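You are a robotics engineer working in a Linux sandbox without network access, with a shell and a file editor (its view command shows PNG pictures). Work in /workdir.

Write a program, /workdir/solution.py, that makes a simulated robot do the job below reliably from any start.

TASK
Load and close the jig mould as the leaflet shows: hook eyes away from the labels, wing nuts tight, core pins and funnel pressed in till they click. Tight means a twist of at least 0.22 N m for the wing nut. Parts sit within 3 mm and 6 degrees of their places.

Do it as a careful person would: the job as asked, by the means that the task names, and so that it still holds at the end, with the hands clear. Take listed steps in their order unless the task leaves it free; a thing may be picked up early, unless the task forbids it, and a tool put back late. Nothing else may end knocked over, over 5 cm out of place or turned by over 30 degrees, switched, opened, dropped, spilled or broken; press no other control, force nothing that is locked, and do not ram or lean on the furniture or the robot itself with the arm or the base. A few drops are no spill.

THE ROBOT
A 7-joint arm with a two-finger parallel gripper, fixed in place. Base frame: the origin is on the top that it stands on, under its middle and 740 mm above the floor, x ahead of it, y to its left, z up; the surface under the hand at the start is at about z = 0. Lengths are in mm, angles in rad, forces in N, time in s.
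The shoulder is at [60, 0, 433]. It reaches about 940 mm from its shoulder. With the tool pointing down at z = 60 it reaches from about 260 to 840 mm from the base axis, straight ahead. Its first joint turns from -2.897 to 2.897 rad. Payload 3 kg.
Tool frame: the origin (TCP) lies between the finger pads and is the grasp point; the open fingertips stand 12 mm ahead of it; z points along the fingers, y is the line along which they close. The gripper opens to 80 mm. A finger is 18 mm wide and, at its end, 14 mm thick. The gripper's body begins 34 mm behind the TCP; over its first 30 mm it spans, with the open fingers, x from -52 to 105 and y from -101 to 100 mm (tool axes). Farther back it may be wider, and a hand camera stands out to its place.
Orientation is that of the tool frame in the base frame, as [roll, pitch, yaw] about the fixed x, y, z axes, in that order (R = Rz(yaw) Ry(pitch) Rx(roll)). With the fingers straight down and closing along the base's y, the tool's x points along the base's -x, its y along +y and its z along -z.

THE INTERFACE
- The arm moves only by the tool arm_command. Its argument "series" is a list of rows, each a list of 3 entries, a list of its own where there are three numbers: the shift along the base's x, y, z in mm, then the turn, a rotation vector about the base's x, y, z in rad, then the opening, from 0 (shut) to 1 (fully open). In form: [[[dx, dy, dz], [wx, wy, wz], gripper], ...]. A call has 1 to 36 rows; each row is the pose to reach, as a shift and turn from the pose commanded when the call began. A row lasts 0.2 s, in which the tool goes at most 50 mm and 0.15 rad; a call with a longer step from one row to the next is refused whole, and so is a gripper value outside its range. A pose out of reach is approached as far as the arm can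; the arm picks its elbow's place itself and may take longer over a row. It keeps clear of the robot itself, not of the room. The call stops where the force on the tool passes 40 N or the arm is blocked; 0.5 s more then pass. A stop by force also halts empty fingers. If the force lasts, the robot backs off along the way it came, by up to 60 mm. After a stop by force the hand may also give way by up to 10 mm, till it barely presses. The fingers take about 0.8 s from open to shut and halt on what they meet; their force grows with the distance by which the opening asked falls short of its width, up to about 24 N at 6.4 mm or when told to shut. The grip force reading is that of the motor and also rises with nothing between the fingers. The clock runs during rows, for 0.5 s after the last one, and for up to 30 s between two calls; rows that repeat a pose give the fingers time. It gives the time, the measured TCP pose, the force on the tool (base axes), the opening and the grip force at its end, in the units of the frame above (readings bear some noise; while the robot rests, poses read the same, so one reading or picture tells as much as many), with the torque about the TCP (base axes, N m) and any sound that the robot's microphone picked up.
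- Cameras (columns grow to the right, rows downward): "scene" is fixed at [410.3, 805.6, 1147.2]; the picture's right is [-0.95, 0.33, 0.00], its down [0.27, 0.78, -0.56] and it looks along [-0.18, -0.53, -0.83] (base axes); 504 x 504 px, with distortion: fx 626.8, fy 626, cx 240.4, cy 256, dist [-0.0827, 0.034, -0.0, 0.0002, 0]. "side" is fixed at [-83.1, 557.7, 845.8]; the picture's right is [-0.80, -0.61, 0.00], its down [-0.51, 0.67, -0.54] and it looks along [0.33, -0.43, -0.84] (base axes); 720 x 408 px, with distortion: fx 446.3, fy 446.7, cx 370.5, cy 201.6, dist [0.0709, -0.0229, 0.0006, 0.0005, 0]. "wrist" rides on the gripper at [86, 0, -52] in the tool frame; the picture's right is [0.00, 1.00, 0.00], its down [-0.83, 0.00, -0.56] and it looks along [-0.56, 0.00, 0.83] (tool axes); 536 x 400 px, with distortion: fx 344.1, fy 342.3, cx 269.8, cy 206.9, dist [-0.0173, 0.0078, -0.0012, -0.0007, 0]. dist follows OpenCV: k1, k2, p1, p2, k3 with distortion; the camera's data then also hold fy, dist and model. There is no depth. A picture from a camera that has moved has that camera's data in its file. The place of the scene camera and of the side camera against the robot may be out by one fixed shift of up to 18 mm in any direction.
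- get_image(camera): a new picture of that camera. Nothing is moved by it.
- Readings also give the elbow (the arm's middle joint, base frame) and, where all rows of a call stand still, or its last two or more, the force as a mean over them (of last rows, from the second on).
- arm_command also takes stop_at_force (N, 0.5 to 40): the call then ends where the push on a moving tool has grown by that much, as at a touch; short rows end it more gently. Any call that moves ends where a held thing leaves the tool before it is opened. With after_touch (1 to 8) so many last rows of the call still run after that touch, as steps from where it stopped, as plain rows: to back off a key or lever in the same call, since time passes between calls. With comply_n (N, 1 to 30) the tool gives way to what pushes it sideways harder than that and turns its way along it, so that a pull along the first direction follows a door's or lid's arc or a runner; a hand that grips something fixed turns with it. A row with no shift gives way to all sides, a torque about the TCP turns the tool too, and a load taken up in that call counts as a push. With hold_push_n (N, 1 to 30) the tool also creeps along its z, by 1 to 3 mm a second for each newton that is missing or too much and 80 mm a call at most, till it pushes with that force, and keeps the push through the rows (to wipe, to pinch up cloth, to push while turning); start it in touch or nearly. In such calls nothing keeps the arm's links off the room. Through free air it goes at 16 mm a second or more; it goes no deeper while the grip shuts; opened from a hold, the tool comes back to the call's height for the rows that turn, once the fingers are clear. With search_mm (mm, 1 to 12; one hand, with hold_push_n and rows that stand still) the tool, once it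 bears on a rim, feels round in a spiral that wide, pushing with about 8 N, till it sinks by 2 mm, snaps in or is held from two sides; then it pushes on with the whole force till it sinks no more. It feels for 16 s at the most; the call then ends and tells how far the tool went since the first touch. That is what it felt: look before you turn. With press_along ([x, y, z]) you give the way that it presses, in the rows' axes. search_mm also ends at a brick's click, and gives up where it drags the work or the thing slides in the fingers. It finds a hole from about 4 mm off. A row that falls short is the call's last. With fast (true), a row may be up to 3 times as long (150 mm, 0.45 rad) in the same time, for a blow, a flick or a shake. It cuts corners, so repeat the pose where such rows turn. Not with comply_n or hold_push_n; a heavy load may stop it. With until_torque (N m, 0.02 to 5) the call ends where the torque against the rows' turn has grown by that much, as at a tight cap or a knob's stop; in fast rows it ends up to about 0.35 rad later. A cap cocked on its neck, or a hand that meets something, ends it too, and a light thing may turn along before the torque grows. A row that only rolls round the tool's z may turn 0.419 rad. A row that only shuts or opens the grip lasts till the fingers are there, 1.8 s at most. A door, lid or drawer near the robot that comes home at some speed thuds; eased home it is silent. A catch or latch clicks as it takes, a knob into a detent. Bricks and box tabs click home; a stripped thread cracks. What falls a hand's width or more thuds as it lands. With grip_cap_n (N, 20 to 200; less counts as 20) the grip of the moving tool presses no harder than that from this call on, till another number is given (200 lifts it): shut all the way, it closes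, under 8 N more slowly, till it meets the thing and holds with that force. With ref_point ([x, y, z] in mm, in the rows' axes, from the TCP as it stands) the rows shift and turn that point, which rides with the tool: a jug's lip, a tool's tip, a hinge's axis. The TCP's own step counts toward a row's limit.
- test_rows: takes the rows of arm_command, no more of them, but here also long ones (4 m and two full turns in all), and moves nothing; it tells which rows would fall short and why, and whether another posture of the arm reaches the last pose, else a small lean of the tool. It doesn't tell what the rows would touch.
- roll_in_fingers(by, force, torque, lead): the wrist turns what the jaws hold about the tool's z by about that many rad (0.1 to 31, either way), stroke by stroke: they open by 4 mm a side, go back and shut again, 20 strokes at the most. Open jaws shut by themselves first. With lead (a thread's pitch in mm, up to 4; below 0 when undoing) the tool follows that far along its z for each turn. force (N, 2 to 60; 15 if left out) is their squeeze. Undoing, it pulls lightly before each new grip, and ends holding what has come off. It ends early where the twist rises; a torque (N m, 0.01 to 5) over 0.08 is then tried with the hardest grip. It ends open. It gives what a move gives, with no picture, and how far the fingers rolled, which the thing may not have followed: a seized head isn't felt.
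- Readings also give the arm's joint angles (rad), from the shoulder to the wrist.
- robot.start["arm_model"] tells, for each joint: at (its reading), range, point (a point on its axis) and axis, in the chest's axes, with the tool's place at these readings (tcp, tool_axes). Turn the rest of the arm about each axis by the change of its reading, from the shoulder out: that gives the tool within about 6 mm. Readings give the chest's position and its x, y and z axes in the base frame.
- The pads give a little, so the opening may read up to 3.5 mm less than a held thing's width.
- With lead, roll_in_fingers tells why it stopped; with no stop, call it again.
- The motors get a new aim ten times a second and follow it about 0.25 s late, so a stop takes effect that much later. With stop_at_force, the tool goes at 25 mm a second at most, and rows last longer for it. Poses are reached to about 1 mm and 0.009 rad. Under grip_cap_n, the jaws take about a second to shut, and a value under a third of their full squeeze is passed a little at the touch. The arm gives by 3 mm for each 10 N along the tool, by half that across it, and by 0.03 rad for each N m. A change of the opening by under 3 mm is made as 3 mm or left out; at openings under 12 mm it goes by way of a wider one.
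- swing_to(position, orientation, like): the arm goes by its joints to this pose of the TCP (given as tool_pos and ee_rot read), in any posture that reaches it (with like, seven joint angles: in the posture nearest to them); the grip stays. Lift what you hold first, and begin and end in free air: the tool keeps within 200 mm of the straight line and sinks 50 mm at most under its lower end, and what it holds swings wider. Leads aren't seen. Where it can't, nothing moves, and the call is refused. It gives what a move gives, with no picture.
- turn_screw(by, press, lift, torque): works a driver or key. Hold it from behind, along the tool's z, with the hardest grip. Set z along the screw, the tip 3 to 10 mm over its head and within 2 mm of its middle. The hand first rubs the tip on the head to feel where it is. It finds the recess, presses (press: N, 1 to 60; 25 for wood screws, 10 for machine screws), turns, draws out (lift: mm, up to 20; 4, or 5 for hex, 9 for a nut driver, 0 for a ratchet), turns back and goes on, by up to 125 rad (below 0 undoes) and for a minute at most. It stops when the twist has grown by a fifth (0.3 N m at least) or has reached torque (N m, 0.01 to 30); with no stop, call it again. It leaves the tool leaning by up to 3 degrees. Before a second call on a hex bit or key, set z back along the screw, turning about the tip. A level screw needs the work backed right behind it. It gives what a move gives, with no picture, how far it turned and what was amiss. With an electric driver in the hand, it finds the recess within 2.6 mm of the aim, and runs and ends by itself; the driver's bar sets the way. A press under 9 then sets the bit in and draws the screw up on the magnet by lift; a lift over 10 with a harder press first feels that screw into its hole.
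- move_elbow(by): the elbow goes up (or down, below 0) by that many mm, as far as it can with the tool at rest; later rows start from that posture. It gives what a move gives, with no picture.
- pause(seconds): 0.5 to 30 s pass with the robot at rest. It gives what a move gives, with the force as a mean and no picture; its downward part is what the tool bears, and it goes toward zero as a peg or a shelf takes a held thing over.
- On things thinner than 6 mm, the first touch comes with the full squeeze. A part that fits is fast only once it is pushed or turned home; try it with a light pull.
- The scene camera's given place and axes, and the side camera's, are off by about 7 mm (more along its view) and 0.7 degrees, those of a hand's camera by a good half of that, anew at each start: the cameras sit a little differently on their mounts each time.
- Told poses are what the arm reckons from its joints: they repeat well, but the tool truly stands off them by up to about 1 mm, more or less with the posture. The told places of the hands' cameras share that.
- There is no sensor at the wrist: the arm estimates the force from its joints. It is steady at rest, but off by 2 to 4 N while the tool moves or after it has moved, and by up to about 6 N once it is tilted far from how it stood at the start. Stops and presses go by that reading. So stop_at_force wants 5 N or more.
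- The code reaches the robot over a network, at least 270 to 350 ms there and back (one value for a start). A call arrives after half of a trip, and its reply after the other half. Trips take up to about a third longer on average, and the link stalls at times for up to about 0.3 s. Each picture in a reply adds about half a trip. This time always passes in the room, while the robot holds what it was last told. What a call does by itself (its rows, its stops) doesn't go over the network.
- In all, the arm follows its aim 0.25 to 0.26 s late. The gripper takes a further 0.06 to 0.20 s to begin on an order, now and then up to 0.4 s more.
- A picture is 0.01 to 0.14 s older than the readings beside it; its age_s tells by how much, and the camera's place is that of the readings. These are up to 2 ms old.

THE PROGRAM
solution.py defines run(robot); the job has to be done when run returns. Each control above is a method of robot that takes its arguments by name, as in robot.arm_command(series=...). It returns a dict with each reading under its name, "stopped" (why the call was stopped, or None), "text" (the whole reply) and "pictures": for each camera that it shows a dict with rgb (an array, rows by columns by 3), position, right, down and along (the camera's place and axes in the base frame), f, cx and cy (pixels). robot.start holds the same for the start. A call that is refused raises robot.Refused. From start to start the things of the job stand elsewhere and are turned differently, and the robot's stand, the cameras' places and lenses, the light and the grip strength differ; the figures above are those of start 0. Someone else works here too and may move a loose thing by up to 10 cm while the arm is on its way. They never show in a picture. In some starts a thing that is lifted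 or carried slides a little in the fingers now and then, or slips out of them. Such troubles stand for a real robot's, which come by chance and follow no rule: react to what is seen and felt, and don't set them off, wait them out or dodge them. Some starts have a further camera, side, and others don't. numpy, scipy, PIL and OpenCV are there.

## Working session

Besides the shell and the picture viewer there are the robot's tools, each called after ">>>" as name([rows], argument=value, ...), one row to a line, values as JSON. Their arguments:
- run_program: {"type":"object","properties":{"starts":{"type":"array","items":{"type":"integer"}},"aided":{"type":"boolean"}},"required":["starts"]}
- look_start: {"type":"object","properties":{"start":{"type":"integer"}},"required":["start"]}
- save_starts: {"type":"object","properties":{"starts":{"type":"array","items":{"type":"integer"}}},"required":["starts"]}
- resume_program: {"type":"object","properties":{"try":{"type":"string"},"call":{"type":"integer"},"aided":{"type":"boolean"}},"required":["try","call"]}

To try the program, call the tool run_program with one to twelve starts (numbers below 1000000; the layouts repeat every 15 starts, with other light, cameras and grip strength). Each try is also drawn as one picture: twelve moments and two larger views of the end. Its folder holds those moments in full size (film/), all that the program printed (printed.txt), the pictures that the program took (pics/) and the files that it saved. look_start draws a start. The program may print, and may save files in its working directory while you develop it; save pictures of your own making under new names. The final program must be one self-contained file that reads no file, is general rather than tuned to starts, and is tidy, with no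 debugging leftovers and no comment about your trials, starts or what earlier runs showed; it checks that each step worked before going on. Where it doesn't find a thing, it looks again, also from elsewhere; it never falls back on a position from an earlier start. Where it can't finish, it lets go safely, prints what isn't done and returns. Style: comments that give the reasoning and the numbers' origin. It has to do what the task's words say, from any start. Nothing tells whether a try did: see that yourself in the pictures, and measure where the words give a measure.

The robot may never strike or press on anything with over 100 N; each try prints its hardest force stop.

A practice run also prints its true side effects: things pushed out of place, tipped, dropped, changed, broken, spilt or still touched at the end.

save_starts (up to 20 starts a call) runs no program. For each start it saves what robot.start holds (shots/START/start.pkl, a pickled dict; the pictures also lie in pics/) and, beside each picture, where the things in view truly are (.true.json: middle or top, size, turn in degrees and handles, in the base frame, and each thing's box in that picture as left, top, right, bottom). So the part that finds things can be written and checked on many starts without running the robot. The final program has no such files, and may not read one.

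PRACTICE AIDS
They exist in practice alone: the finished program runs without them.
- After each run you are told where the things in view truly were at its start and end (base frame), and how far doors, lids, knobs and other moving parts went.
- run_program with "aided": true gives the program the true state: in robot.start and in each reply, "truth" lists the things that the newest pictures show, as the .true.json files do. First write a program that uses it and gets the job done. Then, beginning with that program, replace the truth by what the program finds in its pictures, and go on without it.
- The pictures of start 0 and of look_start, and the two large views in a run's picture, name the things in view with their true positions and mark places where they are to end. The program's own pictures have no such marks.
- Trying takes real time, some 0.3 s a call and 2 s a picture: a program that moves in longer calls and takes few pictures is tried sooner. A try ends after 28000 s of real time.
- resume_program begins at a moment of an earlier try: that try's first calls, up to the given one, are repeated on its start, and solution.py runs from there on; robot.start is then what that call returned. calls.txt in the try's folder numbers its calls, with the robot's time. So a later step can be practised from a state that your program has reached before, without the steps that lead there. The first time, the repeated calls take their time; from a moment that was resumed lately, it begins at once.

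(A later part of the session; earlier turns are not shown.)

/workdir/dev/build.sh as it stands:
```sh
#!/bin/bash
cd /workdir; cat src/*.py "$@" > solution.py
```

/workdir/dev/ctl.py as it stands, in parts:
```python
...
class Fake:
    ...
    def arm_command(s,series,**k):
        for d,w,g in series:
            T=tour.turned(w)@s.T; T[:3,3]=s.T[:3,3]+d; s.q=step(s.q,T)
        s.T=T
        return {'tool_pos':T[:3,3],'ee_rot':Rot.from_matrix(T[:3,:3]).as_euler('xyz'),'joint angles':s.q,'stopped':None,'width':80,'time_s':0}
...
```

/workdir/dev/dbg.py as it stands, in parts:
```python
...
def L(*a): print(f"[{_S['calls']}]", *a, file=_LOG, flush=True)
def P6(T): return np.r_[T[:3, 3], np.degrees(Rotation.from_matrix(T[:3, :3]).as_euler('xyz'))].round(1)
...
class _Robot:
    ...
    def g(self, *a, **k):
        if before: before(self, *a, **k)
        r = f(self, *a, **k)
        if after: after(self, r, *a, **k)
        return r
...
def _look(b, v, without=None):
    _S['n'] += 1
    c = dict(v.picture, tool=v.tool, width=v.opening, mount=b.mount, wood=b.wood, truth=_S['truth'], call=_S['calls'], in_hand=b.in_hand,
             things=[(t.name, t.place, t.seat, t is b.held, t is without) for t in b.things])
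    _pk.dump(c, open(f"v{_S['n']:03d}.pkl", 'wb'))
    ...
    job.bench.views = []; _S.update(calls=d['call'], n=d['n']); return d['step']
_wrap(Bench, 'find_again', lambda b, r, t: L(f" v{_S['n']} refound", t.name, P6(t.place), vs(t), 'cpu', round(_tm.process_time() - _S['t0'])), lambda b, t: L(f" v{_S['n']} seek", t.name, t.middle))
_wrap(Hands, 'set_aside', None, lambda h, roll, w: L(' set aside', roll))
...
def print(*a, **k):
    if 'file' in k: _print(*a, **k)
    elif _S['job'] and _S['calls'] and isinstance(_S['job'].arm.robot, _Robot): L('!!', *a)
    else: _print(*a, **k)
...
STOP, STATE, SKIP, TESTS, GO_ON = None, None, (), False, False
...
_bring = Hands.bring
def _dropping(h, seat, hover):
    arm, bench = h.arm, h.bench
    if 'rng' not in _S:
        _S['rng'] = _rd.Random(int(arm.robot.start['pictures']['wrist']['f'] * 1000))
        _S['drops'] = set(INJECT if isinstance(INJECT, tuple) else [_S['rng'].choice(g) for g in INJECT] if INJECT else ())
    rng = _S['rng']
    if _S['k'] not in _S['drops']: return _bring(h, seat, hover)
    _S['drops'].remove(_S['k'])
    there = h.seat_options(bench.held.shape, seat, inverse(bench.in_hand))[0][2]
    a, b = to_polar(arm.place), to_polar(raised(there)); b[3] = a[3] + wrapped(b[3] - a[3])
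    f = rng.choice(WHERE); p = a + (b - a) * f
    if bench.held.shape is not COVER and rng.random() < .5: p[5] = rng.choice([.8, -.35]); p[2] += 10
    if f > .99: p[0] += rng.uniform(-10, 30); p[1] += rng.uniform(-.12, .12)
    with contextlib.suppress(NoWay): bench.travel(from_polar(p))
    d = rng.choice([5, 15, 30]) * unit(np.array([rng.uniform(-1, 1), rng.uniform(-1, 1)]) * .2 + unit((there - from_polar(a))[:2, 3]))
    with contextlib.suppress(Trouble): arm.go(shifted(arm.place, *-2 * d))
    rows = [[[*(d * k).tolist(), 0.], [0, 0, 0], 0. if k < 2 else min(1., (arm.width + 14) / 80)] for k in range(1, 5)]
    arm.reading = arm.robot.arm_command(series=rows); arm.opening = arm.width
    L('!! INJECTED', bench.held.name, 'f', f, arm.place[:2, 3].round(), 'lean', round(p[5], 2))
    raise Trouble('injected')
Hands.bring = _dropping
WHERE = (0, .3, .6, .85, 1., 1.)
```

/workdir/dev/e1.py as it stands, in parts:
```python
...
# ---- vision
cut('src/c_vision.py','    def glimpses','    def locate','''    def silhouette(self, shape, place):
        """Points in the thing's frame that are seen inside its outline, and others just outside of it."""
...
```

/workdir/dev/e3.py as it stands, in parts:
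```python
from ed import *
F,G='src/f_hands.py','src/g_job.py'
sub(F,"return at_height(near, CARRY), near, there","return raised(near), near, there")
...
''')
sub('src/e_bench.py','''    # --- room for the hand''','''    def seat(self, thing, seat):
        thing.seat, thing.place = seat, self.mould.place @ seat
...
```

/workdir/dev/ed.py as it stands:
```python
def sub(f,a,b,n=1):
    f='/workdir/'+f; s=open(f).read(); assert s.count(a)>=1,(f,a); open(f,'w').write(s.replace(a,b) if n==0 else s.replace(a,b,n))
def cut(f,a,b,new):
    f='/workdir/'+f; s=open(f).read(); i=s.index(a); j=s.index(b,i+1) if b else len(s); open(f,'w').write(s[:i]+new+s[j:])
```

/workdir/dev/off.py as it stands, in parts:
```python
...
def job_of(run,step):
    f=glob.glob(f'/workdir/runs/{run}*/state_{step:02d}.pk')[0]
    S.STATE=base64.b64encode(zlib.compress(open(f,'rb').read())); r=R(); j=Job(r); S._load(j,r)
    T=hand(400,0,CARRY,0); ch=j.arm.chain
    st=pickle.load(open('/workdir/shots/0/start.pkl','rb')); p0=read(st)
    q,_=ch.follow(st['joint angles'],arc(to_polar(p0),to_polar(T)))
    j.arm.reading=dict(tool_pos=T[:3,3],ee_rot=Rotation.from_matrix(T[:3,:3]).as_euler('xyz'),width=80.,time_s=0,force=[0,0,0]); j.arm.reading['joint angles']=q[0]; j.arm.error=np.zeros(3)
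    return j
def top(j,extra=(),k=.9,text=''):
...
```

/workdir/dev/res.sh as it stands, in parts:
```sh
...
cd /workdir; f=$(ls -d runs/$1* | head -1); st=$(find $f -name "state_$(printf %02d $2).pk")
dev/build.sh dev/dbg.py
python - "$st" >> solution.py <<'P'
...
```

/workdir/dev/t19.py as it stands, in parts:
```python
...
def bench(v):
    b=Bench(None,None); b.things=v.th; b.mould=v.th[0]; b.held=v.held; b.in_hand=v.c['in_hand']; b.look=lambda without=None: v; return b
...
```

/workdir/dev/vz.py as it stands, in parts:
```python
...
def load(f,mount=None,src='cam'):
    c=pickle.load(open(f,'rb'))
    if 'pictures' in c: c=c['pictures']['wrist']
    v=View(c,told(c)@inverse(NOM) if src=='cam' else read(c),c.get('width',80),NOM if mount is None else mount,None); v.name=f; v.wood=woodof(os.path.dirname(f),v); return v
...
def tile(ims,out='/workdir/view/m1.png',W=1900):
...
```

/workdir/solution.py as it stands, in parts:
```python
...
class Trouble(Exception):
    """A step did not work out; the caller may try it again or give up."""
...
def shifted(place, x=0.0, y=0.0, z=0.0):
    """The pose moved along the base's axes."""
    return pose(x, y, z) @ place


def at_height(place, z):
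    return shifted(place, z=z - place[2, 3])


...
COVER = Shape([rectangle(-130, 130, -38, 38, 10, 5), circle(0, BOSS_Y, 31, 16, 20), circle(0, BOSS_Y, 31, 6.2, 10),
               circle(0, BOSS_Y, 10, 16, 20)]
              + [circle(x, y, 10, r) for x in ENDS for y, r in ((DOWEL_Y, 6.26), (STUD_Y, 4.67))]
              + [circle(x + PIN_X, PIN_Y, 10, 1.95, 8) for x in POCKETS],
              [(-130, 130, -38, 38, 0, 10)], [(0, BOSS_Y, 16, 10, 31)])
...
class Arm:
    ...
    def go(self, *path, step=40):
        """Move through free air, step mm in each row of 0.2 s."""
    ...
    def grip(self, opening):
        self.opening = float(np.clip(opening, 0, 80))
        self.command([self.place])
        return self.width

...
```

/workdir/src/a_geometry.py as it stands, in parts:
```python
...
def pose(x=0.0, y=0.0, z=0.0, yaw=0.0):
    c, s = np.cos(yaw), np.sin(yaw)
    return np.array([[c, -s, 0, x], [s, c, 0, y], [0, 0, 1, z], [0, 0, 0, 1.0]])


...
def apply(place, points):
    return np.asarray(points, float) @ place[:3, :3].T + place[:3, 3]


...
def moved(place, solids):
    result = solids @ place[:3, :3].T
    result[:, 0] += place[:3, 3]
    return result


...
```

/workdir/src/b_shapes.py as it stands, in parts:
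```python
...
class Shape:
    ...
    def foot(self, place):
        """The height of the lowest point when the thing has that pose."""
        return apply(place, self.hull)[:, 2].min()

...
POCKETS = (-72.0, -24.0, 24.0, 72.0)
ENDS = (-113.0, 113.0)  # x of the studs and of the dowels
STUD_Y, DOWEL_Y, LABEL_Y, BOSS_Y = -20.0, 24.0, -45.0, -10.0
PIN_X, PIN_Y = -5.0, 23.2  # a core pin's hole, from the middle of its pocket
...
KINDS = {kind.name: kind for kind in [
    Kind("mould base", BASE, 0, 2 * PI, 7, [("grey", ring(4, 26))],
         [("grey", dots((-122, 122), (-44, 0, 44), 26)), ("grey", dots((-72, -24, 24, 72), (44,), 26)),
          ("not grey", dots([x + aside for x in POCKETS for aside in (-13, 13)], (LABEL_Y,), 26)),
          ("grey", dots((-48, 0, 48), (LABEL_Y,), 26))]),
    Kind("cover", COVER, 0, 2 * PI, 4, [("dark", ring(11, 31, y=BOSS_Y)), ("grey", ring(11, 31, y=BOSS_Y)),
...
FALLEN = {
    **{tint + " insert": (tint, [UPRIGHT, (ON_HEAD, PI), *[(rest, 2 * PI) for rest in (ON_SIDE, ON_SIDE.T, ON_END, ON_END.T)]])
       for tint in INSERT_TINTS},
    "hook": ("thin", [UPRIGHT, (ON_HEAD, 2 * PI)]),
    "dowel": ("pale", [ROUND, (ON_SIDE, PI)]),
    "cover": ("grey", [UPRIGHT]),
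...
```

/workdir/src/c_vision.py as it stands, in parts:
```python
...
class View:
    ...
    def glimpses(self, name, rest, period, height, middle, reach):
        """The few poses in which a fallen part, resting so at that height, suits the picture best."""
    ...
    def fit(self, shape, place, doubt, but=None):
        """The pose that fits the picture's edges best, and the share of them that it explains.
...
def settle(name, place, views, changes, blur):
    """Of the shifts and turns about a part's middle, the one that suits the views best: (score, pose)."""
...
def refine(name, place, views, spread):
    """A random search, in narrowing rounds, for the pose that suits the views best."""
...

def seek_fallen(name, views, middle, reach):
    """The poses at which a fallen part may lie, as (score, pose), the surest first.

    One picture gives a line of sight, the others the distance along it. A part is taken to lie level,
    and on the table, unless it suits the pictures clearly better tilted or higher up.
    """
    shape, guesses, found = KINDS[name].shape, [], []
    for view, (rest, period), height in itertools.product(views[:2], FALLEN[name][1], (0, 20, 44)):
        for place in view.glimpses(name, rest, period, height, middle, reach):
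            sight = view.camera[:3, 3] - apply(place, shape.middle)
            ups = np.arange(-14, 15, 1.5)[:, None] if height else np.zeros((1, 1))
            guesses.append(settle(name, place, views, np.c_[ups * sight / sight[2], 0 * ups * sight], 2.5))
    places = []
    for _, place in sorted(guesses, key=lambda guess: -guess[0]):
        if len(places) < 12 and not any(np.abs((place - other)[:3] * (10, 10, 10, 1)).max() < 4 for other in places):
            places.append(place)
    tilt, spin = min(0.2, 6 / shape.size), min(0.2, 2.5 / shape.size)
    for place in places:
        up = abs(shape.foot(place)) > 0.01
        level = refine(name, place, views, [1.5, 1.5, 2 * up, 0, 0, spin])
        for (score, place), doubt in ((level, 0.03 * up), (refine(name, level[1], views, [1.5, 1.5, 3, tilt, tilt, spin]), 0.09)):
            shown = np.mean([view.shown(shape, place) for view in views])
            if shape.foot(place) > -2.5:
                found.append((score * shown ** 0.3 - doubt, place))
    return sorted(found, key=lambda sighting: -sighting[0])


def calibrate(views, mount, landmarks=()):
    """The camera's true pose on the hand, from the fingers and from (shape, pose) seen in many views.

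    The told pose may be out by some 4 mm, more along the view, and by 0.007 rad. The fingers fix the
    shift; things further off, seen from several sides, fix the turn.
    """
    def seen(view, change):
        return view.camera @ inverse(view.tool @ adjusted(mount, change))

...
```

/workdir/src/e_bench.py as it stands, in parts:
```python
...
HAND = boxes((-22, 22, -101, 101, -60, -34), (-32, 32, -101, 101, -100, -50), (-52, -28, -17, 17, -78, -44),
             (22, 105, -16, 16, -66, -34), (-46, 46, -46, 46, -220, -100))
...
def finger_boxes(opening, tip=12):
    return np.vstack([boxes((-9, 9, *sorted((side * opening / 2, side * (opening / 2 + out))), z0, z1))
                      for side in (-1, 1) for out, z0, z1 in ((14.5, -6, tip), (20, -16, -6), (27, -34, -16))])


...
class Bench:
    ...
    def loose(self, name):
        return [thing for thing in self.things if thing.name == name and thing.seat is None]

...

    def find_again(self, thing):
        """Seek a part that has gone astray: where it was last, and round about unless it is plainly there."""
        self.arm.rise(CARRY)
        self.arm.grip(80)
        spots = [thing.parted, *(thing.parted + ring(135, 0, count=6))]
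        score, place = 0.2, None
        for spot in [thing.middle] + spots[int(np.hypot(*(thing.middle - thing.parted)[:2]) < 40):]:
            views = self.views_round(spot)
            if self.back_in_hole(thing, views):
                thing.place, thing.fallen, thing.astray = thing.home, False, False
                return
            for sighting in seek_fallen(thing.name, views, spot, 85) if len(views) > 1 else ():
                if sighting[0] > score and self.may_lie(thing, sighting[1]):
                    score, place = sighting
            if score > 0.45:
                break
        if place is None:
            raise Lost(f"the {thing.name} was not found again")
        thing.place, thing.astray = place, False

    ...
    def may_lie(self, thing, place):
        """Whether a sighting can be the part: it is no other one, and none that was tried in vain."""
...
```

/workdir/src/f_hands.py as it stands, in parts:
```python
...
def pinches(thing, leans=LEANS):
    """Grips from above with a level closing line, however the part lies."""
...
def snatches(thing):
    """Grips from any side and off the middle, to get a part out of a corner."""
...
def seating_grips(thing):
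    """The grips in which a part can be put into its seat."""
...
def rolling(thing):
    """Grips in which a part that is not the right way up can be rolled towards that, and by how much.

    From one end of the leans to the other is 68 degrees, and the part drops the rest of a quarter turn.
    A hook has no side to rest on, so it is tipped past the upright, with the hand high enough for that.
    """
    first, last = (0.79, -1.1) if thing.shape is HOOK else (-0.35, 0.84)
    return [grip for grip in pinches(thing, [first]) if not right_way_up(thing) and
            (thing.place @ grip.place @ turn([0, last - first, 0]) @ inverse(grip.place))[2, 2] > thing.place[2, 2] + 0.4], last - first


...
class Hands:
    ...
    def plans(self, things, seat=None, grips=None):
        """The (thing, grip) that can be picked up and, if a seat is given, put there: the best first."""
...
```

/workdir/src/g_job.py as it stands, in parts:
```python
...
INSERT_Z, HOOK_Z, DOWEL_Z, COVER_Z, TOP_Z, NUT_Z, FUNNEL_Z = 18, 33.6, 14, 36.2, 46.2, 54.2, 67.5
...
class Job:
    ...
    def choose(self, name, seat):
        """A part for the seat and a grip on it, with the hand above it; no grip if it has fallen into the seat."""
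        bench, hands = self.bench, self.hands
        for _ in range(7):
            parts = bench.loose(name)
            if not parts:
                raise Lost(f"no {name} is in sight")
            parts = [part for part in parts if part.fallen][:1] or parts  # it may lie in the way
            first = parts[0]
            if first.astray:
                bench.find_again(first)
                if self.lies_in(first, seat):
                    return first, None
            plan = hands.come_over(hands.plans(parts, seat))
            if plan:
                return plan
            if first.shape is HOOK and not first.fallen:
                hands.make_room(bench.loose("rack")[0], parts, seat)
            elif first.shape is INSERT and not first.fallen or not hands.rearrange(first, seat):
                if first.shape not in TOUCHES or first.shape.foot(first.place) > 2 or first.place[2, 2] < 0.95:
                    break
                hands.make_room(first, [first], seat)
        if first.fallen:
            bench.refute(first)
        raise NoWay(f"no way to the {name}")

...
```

```bash
cd /workdir/dev; cat > t38.py <<'P'
from vz import *
R=pickle.load(open('/tmp/cands.pk','rb'))
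for k,((run,n,name,mid),O) in enumerate(R):
    if not O: print(k,run[-6:],n,name,'-'); continue
    sh=KINDS[name].shape; cen=lambda p:apply(p,sh.middle)
    b=O[0]; oth=[o for o in O if np.linalg.norm(cen(o[1])-cen(b[1]))>8]
    f=lambda o:f"{o[0]:.2f} s{np.average(o[2],weights=np.array(o[3])+1e-3):.2f} v{np.mean(o[3]):.1f} e{o[4]:.0f}"
    print(k,run[:3]+run[-3:],n,name[:4],f(b),'|',f(oth[0]) if oth else '', '|',f(max(oth,key=lambda o:np.average(o[2],weights=np.array(o[3])+1e-3))) if oth else '')
P
python t38.py
```

```text
0 045t75 12 hook 1.17 s0.95 v1.0 e3 | 0.62 s0.42 v1.0 e27 | 0.51 s0.44 v1.0 e26
1 045t75 17 hook 0.93 s0.70 v1.0 e4 | 0.27 s0.28 v0.8 e68 | 0.26 s0.33 v0.7 e102
2 045t75 22 dowe 0.61 s0.54 v1.0 e2 | 0.45 s0.33 v1.0 e9 | 0.18 s0.33 v1.0 e135
3 045t75 27 dowe 0.32 s0.80 v0.8 e1 | 0.24 s0.30 v1.0 e43 | 0.14 s0.59 v0.3 e69
4 045t75 32 core 0.96 s0.76 v1.0 e-1 | 0.80 s0.70 v1.0 e-1 | 0.80 s0.70 v1.0 e-1
5 045t75 37 core 0.22 s0.37 v0.7 e-1 | 0.22 s0.36 v0.7 e-1 | 0.15 s0.72 v0.4 e-1
6 045t75 43 wing 0.62 s0.68 v1.0 e1 |  | 
7 045t75 48 wing 0.31 s0.68 v0.8 e1 | 0.22 s0.62 v0.6 e2 | 0.22 s0.62 v0.6 e2
8 045t75 53 core 0.95 s0.84 v1.0 e-1 |  | 
9 045t75 58 core 0.74 s0.69 v1.0 e-1 | 0.72 s0.84 v1.0 e-1 | 0.72 s0.84 v1.0 e-1
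10 045t75 63 hook 1.23 s0.99 v1.0 e3 | 0.66 s0.61 v1.0 e9 | 0.66 s0.61 v1.0 e9
11 045t77 20 hook 1.23 s0.97 v1.0 e1 | 0.51 s0.39 v1.0 e19 | 0.51 s0.39 v1.0 e19
12 045t77 25 hook 0.61 s0.61 v1.0 e3 | 0.36 s0.32 v0.9 e76 | 0.26 s0.52 v0.5 e42
13 045t77 30 dowe 0.71 s0.50 v1.0 e2 | 0.39 s0.31 v1.0 e16 | 0.32 s0.34 v1.0 e15
14 045t77 35 dowe 0.25 s0.26 v1.0 e19 | 0.23 s0.53 v0.8 e4 | 0.23 s0.66 v0.7 e1
15 045t77 40 core 0.89 s0.78 v1.0 e-1 | 0.69 s0.63 v1.0 e-1 | 0.59 s0.69 v1.0 e-1
16 045t77 45 core 0.42 s0.29 v1.0 e-1 | 0.40 s0.51 v0.7 e-1 | 0.38 s0.53 v0.7 e-1
17 045t77 55 wing 0.68 s0.56 v1.0 e1 | 0.47 s0.27 v1.0 e102 | 0.41 s0.32 v1.0 e103
18 045t77 60 wing 0.19 s0.30 v1.0 e87 | 0.18 s0.36 v0.8 e3 | 0.18 s0.36 v0.8 e3
19 045t77 65 core 0.88 s0.75 v1.0 e-1 | 0.80 s0.76 v1.0 e-1 | 0.75 s0.79 v1.0 e-1
20 045t77 70 core 0.81 s0.67 v1.0 e-1 | 0.81 s0.69 v1.0 e-1 | 0.72 s0.71 v1.0 e-1
21 045t77 75 hook 1.22 s0.96 v1.0 e3 | 1.07 s0.90 v0.9 e3 | 1.03 s0.90 v0.9 e3
22 045t77 80 hook 0.85 s0.84 v0.7 e2 | 0.45 s0.27 v1.0 e45 | 0.34 s0.46 v0.7 e6
23 045t85 20 hook 1.20 s0.95 v1.0 e3 | 0.52 s0.40 v0.8 e69 | 0.50 s0.46 v0.8 e69
24 045t85 25 hook 0.83 s0.92 v0.5 e1 | 0.42 s0.44 v0.7 e24 | 0.35 s0.52 v0.6 e24
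25 045t85 30 dowe 0.65 s0.54 v1.0 e2 | 0.47 s0.42 v1.0 e9 | 0.47 s0.42 v1.0 e9
26 045t85 35 dowe 0.50 s0.72 v1.0 e2 | 0.29 s0.46 v1.0 e8 | 0.29 s0.46 v1.0 e8
27 045t85 40 core 0.79 s0.68 v1.0 e-1 | 0.65 s0.62 v1.0 e-1 | 0.65 s0.62 v1.0 e-1
28 045t85 45 core 0.29 s0.71 v0.7 e-1 | 0.20 s0.59 v0.7 e-1 | 0.14 s0.65 v0.5 e-1
29 045t85 54 wing 0.69 s0.68 v1.0 e1 | 0.43 s0.30 v1.0 e47 | 0.30 s0.34 v1.0 e50
30 045t85 59 wing 0.04 s0.26 v0.3 e26 | 0.04 s0.49 v0.3 e19 | 0.01 s0.64 v0.1 e52
31 045t85 62 core 0.79 s0.77 v1.0 e-1 | 0.76 s0.64 v1.0 e-1 | 0.69 s0.66 v1.0 e-1
32 045t85 67 core 0.77 s0.71 v1.0 e-1 | 0.74 s0.63 v1.0 e-1 | 0.55 s0.64 v1.0 e-1
33 045t85 72 hook 1.12 s0.96 v1.0 e1 | 0.96 s0.86 v1.0 e3 | 0.96 s0.86 v1.0 e3
34 047107 66 dowe 0.34 s0.40 v0.8 e91 | 0.32 s0.28 v0.8 e78 | 0.24 s0.43 v0.7 e81
35 047107 85 dowe 0.18 s0.39 v0.7 e185 | 0.16 s0.24 v0.9 e106 | 0.01 s0.89 v0.2 e207
36 047107 108 dowe 0.19 s0.26 v0.9 e228 | 0.16 s0.28 v1.0 e204 | 0.13 s0.64 v0.4 e190
37 047109 67 hook 0.35 s0.25 v0.9 e65 | 0.30 s0.40 v0.8 e107 | 0.22 s0.51 v0.5 e50
38 047109 72 hook 0.39 s0.43 v1.0 e82 | 0.35 s0.36 v1.0 e63 | 0.18 s0.57 v0.2 e52
39 047109 77 hook 0.37 s0.30 v0.9 e65 | 0.36 s0.37 v0.8 e82 | 0.22 s0.57 v0.3 e53
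40 047109 100 dowe 0.34 s0.40 v0.8 e82 | 0.30 s0.33 v0.7 e85 | 0.25 s0.56 v0.6 e95
41 047109 107 dowe 0.03 s0.16 v0.6 e84 | 0.02 s0.20 v0.6 e85 | 0.02 s0.20 v0.6 e85
42 047111 78 dowe 0.34 s0.33 v1.0 e72 | 0.28 s0.32 v1.0 e64 | 0.28 s0.37 v1.0 e63
43 047112 118 dowe 0.47 s0.67 v0.8 e3 | 0.33 s0.49 v1.0 e11 | 0.33 s0.49 v1.0 e11
44 048122 49 hook 0.54 s0.48 v1.0 e22 | 0.51 s0.39 v1.0 e43 | 0.24 s0.76 v0.3 e91
45 048122 52 hook 0.71 s0.77 v0.9 e1 | 0.51 s0.37 v1.0 e33 | 0.47 s0.44 v1.0 e44
46 048122 57 hook 1.18 s0.96 v1.0 e1 | 0.50 s0.39 v1.0 e18 | 0.50 s0.39 v1.0 e18
47 048122 62 hook 0.34 s0.38 v0.7 e72 | 0.24 s0.26 v1.0 e9 | 0.19 s0.49 v0.3 e85
48 048122 67 hook 0.30 s0.54 v0.5 e76 | 0.23 s0.33 v0.5 e61 | 0.19 s0.70 v0.3 e92
49 048122 72 hook 0.22 s0.21 v1.0 e52 | 0.20 s0.30 v1.0 e13 | 0.20 s0.34 v1.0 e19
50 048122 77 hook 0.23 s0.24 v1.0 e51 | 0.21 s0.22 v1.0 e10 | 0.21 s0.22 v1.0 e10
51 048122 82 hook 0.30 s0.44 v1.0 e7 |  | 
52 048124 53 hook 0.86 s0.92 v1.0 e2 | 0.62 s0.61 v1.0 e11 | 0.62 s0.61 v1.0 e11
53 048124 58 hook 0.35 s0.27 v1.0 e15 | 0.34 s0.26 v1.0 e9 | 0.31 s0.34 v1.0 e8
54 048124 82 dowe 0.54 s0.77 v1.0 e1 | 0.31 s0.32 v1.0 e11 | 0.15 s0.58 v0.6 e53
55 048124 85 dowe 0.32 s0.45 v1.0 e70 | 0.28 s0.34 v0.8 e91 | 0.21 s0.54 v0.6 e52
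56 048124 88 dowe 0.26 s0.37 v1.0 e91 | 0.25 s0.41 v1.0 e70 | 0.25 s0.41 v1.0 e70
57 048124 91 dowe 0.26 s0.43 v1.0 e70 | 0.25 s0.35 v1.0 e91 | 0.21 s0.54 v0.8 e36
58 048125 43 hook 1.25 s0.98 v1.0 e1 | 0.60 s0.40 v1.0 e33 | 0.46 s0.44 v1.0 e22
59 048125 69 dowe 0.23 s0.27 v1.0 e95 | 0.21 s0.25 v1.0 e48 | 0.12 s0.58 v0.4 e32
60 048125 90 dowe 0.18 s0.27 v1.0 e97 | 0.14 s0.15 v1.0 e136 | 0.12 s0.36 v1.0 e79
61 048125 114 dowe 0.26 s0.28 v1.0 e112 | 0.18 s0.25 v1.0 e84 | 0.17 s0.40 v0.9 e84
62 048125 138 dowe 0.24 s0.21 v0.8 e163 | 0.22 s0.19 v1.0 e149 | 0.20 s0.42 v0.3 e121
63 048126 52 hook 0.98 s0.97 v0.8 e1 | 0.46 s0.41 v0.9 e19 | 0.17 s0.44 v0.2 e138
64 048126 76 dowe 0.59 s0.32 v1.0 e0 | 0.27 s0.42 v0.6 e146 | 0.24 s0.51 v0.6 e146
65 048126 148 wing 0.50 s0.66 v0.9 e1 | 0.24 s0.38 v0.9 e15 | 0.09 s0.51 v0.6 e20
66 048126 153 wing 0.14 s0.28 v0.8 e16 | 0.11 s0.31 v0.9 e43 | 0.09 s0.37 v0.8 e42
67 048126 175 core 0.32 s0.32 v0.8 e-1 | 0.31 s0.58 v0.7 e-1 | 0.29 s0.66 v0.7 e-1
68 048126 196 core 0.15 s0.20 v1.0 e-1 | 0.13 s0.25 v0.9 e-1 | 0.05 s0.47 v0.4 e-1
69 048126 217 core 0.16 s0.34 v0.7 e-1 | 0.12 s0.31 v0.6 e-1 | 0.08 s0.45 v0.2 e-1
70 048126 238 core 0.16 s0.33 v0.7 e-1 | 0.15 s0.31 v0.5 e-1 | 0.07 s0.49 v0.3 e-1
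71 048127 65 hook 1.21 s0.98 v1.0 e1 | 0.51 s0.40 v1.0 e18 | 0.24 s0.49 v0.5 e122
72 048127 70 hook 0.49 s0.53 v1.0 e32 | 0.47 s0.47 v0.9 e31 | 0.47 s0.53 v1.0 e32
73 048127 94 dowe 0.60 s0.70 v0.9 e2 | 0.49 s0.50 v0.9 e11 | 0.49 s0.50 v0.9 e11
74 048127 134 wing 0.02 s0.02 v0.7 e83 | 0.02 s0.02 v0.5 e91 | -0.06 s0.04 v0.5 e99
75 048127 139 wing 0.73 s0.68 v1.0 e1 | 0.22 s0.37 v1.0 e13 | 0.10 s0.39 v0.4 e125
76 048127 161 core 0.83 s0.75 v1.0 e-1 | 0.61 s0.63 v1.0 e-1 | 0.53 s0.66 v1.0 e-1
77 048127 164 core 0.26 s0.32 v0.9 e-1 | 0.25 s0.39 v1.0 e-1 | 0.21 s0.44 v0.8 e-1
78 048127 168 core 0.21 s0.21 v0.6 e-1 | 0.19 s0.18 v0.7 e-1 | 0.17 s0.23 v1.0 e-1
79 048127 171 core 0.27 s0.34 v1.0 e-1 | 0.23 s0.50 v0.5 e-1 | 0.23 s0.50 v0.5 e-1
80 048128 49 hook 1.07 s0.97 v1.0 e3 | 0.52 s0.43 v1.0 e20 | 0.52 s0.43 v1.0 e20
81 048128 54 hook 0.45 s0.49 v1.0 e31 | 0.44 s0.55 v1.0 e20 | 0.44 s0.55 v1.0 e20
82 048128 82 dowe 0.60 s0.48 v0.9 e3 | 0.42 s0.40 v1.0 e15 | 0.14 s0.48 v0.4 e56
83 048128 85 dowe 0.23 s0.46 v0.8 e64 | 0.23 s0.32 v1.0 e44 | 0.17 s0.63 v0.6 e73
84 048128 88 dowe 0.17 s0.31 v0.7 e106 | 0.16 s0.32 v0.7 e117 | 0.02 s0.40 v0.6 e93
85 048128 91 dowe 0.14 s0.27 v0.9 e49 | 0.12 s0.24 v0.9 e41 | 0.09 s0.39 v0.4 e51
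```

```bash
cd /workdir; cat > /tmp/p2.py <<'P'
import sys; sys.path.insert(0,'/workdir/dev')
from ed import *
A,B,H,J,V='src/d_arm.py','src/e_bench.py','src/f_hands.py','src/g_job.py','src/c_vision.py'
cut(V,'def seek_fallen(','def calibrate(','''def seek_fallen(name, views, middle, reach, likely=()):
    """The poses at which a fallen part may lie, as (score, pose), the surest first; the `likely` ones are tried too.

    One picture gives a line of sight, the others the distance along it. A part is taken to lie level,
    and on the table, unless it suits the pictures clearly better tilted or higher up.
    """
    shape, guesses, found = KINDS[name].shape, [], []
    for view, (rest, period), height in itertools.product(views[:2], FALLEN[name][1], (0, 20, 44)):
        for place in view.glimpses(name, rest, period, height, middle, reach):
            sight = view.camera[:3, 3] - apply(place, shape.middle)
            ups = np.arange(-14, 15, 1.5)[:, None] if height else np.zeros((1, 1))
            guesses.append(settle(name, place, views, np.c_[ups * sight / sight[2], 0 * ups * sight], 2.5))
    places = []
    for _, place in sorted(guesses, key=lambda guess: -guess[0]):
        if len(places) < 14 and not any(np.abs((place - other)[:3] * (10, 10, 10, 1)).max() < 4 for other in places):
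            places.append(place)
    tilt, spin = min(0.2, 6 / shape.size), min(0.2, 2.5 / shape.size)
    found += [(settle(name, place, views, np.zeros((1, 6)), 1.5), 0) for place in likely]
    for place in places:
        up = abs(shape.foot(place)) > 0.01
        level = refine(name, place, views, [1.5, 1.5, 2 * up, 0, 0, spin])
        found += [(level, 0.05 * up), (refine(name, level[1], views, [1.5, 1.5, 3, tilt, tilt, spin]), 0.15)]

    def merit(score, place):
        """Steel on steel shows little tint, so a close fit counts as well; a third of the edges fit anywhere."""
        shown = np.array([view.shown(shape, place) for view in views]) + 1e-3
        support = [view.fit(shape, place, [0.7, 0.7, 0.5, 0.02, 0.02, 0.02])[1] for view in views]
        return score * shown.mean() ** 0.3 + np.average(support, weights=shown) * shown.mean() ** 0.5 - 0.35

    return sorted([(merit(score, place) - doubt, place) for (score, place), doubt in found if shape.foot(place) > -2.5],
                  key=lambda sighting: -sighting[0])


''')
sub(V,"shape, guesses, found = KINDS[name].shape, [], []","shape, guesses = KINDS[name].shape, []")
sub(V,"    found += [(settle(name, place, views, np.zeros((1, 6)), 1.5), 0) for place in likely]","    found = [(settle(name, place, views, np.zeros((1, 6)), 1.5), 0) for place in likely]")
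sub(B,'''    def find_again(self, thing):
        """Seek a part that has gone astray: where it was last, and round about unless it is plainly there."""''','''    def find_again(self, thing, seat):
        """Seek a part that has gone astray: where it was last, and round about unless it is plainly there."""''')
sub(B,'''            for sighting in seek_fallen(thing.name, views, spot, 85) if len(views) > 1 else ():
                if sighting[0] > score and self.may_lie(thing, sighting[1]):
                    score, place = sighting
            if score > 0.45:
                break''','''            in_seat = [self.mould.place @ seat @ pose(z=up) for up in (0, 3, 6, 9)]
            for sighting in seek_fallen(thing.name, views, spot, 85, in_seat) if len(views) > 1 else ():
                if sighting[0] > score and self.may_lie(thing, sighting[1]):
                    score, place = sighting
            if score > (0.48 if FALLEN[thing.name][0] == "pale" else 0.85):  # no mere likeness scores so high
                break''')
sub(J,"bench.find_again(first)","bench.find_again(first, seat)")
sub('dev/dbg.py',"lambda b, r, t: L(f\" v{_S['n']} refound\"","lambda b, r, t, s: L(f\" v{_S['n']} refound\"")
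sub('dev/dbg.py',"lambda b, t: L(f\" v{_S['n']} seek\"","lambda b, t, s: L(f\" v{_S['n']} seek\"")
sub('dev/dbg.py',"""things=[(t.name, t.place, t.seat, t is b.held, t is without) for t in b.things])""","""things=[(t.name, t.place, t.seat, t is b.held, t is without or t.astray) for t in b.things])""")
sub('dev/dbg.py',"def _dropping(h, seat, hover):","""_seek = seek_fallen
def seek_fallen(*a):
    r = _seek(*a); L('   seen', *[f"{s:.2f}@{apply(p, KINDS[a[0]].shape.middle).round()}" for s, p in r[:3]]); return r
def _dropping(h, seat, hover):""")
P
python /tmp/p2.py; dev/build.sh dev/dbg.py; cat > dev/t39.py <<'P'
from off import *
def P2T(p): T=pose(*p[:3]); T[:3,:3]=Rotation.from_euler('xyz',np.radians(p[3:])).as_matrix(); return T
def case(run,step,name,p,seat):
    j=job_of(run,step); b,h=j.bench,j.hands; t=b.loose(name)[0]
    if name=='core pin': t=b.loose(name)[0]
    t.place=P2T(p); t.fallen=True; t0=time.time(); out=[]; ex=[]
    for lab,G,st in (('seat',None,seat),('roll',rolling(t)[0],None),('pinch',seating_grips(t)+pinches(t),None),('snatch',snatches(t),None)):
        P=list(itertools.islice(h.plans([t],st,G),12)); out.append(f"{lab} {len(P)}/{len(G) if G is not None else len(seating_grips(t))}")
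        if P and not ex: g=P[0][1]; ex=[moved(t.place@g.place,np.vstack([HAND,finger_boxes(g.opening)]))]; out.append(f"[{P6(t.place@g.place).round()} open {g.opening:.0f} cost {g.cost:.2f}]")
    print(run,name,*out,f'{time.time()-t0:.0f}s'); return top(j,ex,text=run)
if __name__=='__main__':
    D=pose(ENDS[1],DOWEL_Y,DOWEL_Z); PN=pose(POCKETS[0]+PIN_X,PIN_Y,TOP_Z); HK=pose(POCKETS[1],-3,HOOK_Z)
    ims=[case('048_start124',11,'dowel',[372.6,-102.8,4.9,-48.7,60.7,34.5],D),case('048_start128',11,'dowel',[374.2,-143.7,5.9,-118.9,90,0],D),
     case('048_start126',27,'core pin',[295.5,-304.7,33.3,-91.8,90,0],PN),case('048_start127',27,'core pin',[324.2,-319.7,6.9,41.8,90,0],PN),
     case('048_start122',6,'hook',[100.8,-551.3,2.2,180,0,25.8],HK),case('048_start122',6,'hook',[522.1,-15.8,2.2,180,0,115.7],HK)]
    tile([cv2.resize(i,None,fx=.75,fy=.75,interpolation=cv2.INTER_AREA) for i in ims],W=1850)
P
cd dev; python t39.py 2>&1 | grep -v "Warn\|if after\|def P6"
```

```text
048_start124 dowel seat 0/6 roll 0/0 pinch 0/16 snatch 12/672 [[366. -80.  20. 180.   0. 155.] open 47 cost 0.52] 0s
048_start128 dowel seat 0/3 roll 0/0 pinch 0/13 snatch 12/672 [[ 365. -126.   13.  180.    0.  119.] open 20 cost 0.00] 0s
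048_start126 core pin seat 0/3 roll 0/0 pinch 0/13 snatch 12/528 [[ 299. -302.   40. -180.    0. -178.] open 32 cost 0.12] 1s
048_start127 core pin seat 0/3 roll 0/0 pinch 0/13 snatch 12/528 [[ 326. -323.   13.  180.    0.    3.] open 31 cost 0.40] 1s
048_start122 hook seat 0/0 roll 6/6 [[  99. -568.   12. -180.  -45.  116.] open 16 cost 0.99] pinch 12/30 snatch 12/768 2s
048_start122 hook seat 0/0 roll 3/6 [[ 538.  -18.   12.  180.  -45. -154.] open 16 cost 0.99] pinch 12/30 snatch 12/768 1s
```

```bash
cd /workdir; cat > /tmp/p3.py <<'P'
import sys; sys.path.insert(0,'/workdir/dev')
from ed import *
sub('src/f_hands.py',"(0.79, -1.1)","(0.79, -0.95)")
D='dev/dbg.py'
sub(D,"_rd.Random(int(arm.robot.start['pictures']['wrist']['f'] * 1000))","_rd.Random(int(arm.robot.start['pictures']['wrist']['rgb'].sum()))")
sub(D,"""    f = rng.choice(WHERE); p = a + (b - a) * f
    if bench.held.shape is not COVER and rng.random() < .5: p[5] = rng.choice([.8, -.35]); p[2] += 10
""","""    f = rng.choice(WHERE); p = a + (b - a) * f
    if f < 0:
        low = shifted(h.origin @ h.grip.place, z=19); arm.go(at_height(low, arm.height), low, step=15)
        arm.reading = arm.robot.arm_command(series=[[[0, 0, 8. * k], [0, 0, 0], min(1., (arm.width + 8) / 80)] for k in range(1, 5)]); arm.opening = arm.width
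        L('!! INJECTED', bench.held.name, 'lift', arm.place[:2, 3].round()); raise Trouble('injected')
    if bench.held.shape is not COVER and rng.random() < .3: p[5] = rng.choice([.6, -.35]); p[2] += 10
""")
sub(D,"WHERE = (0, .3, .6, .85, 1., 1.)","WHERE = (-1, -1, -1, 0, .25, .5, .7, .85, 1.)\nimport warnings; warnings.simplefilter('ignore')")
P
python /tmp/p3.py; dev/build.sh dev/dbg.py; cat >> solution.py <<'P'
TRIES = 5; GO_ON = True
INJECT = [(1, 2), (3, 4), (5, 6, 7, 8), (10, 11), (16, 18, 19), (20, 22, 31), (27, 28), (29, 30, 31)]
P
python -c "import solution"; du -sh runs; df -h . | tail -1
```

```text
4.8G	runs
/dev/vda        252G  6.3G   75G   8% /
```

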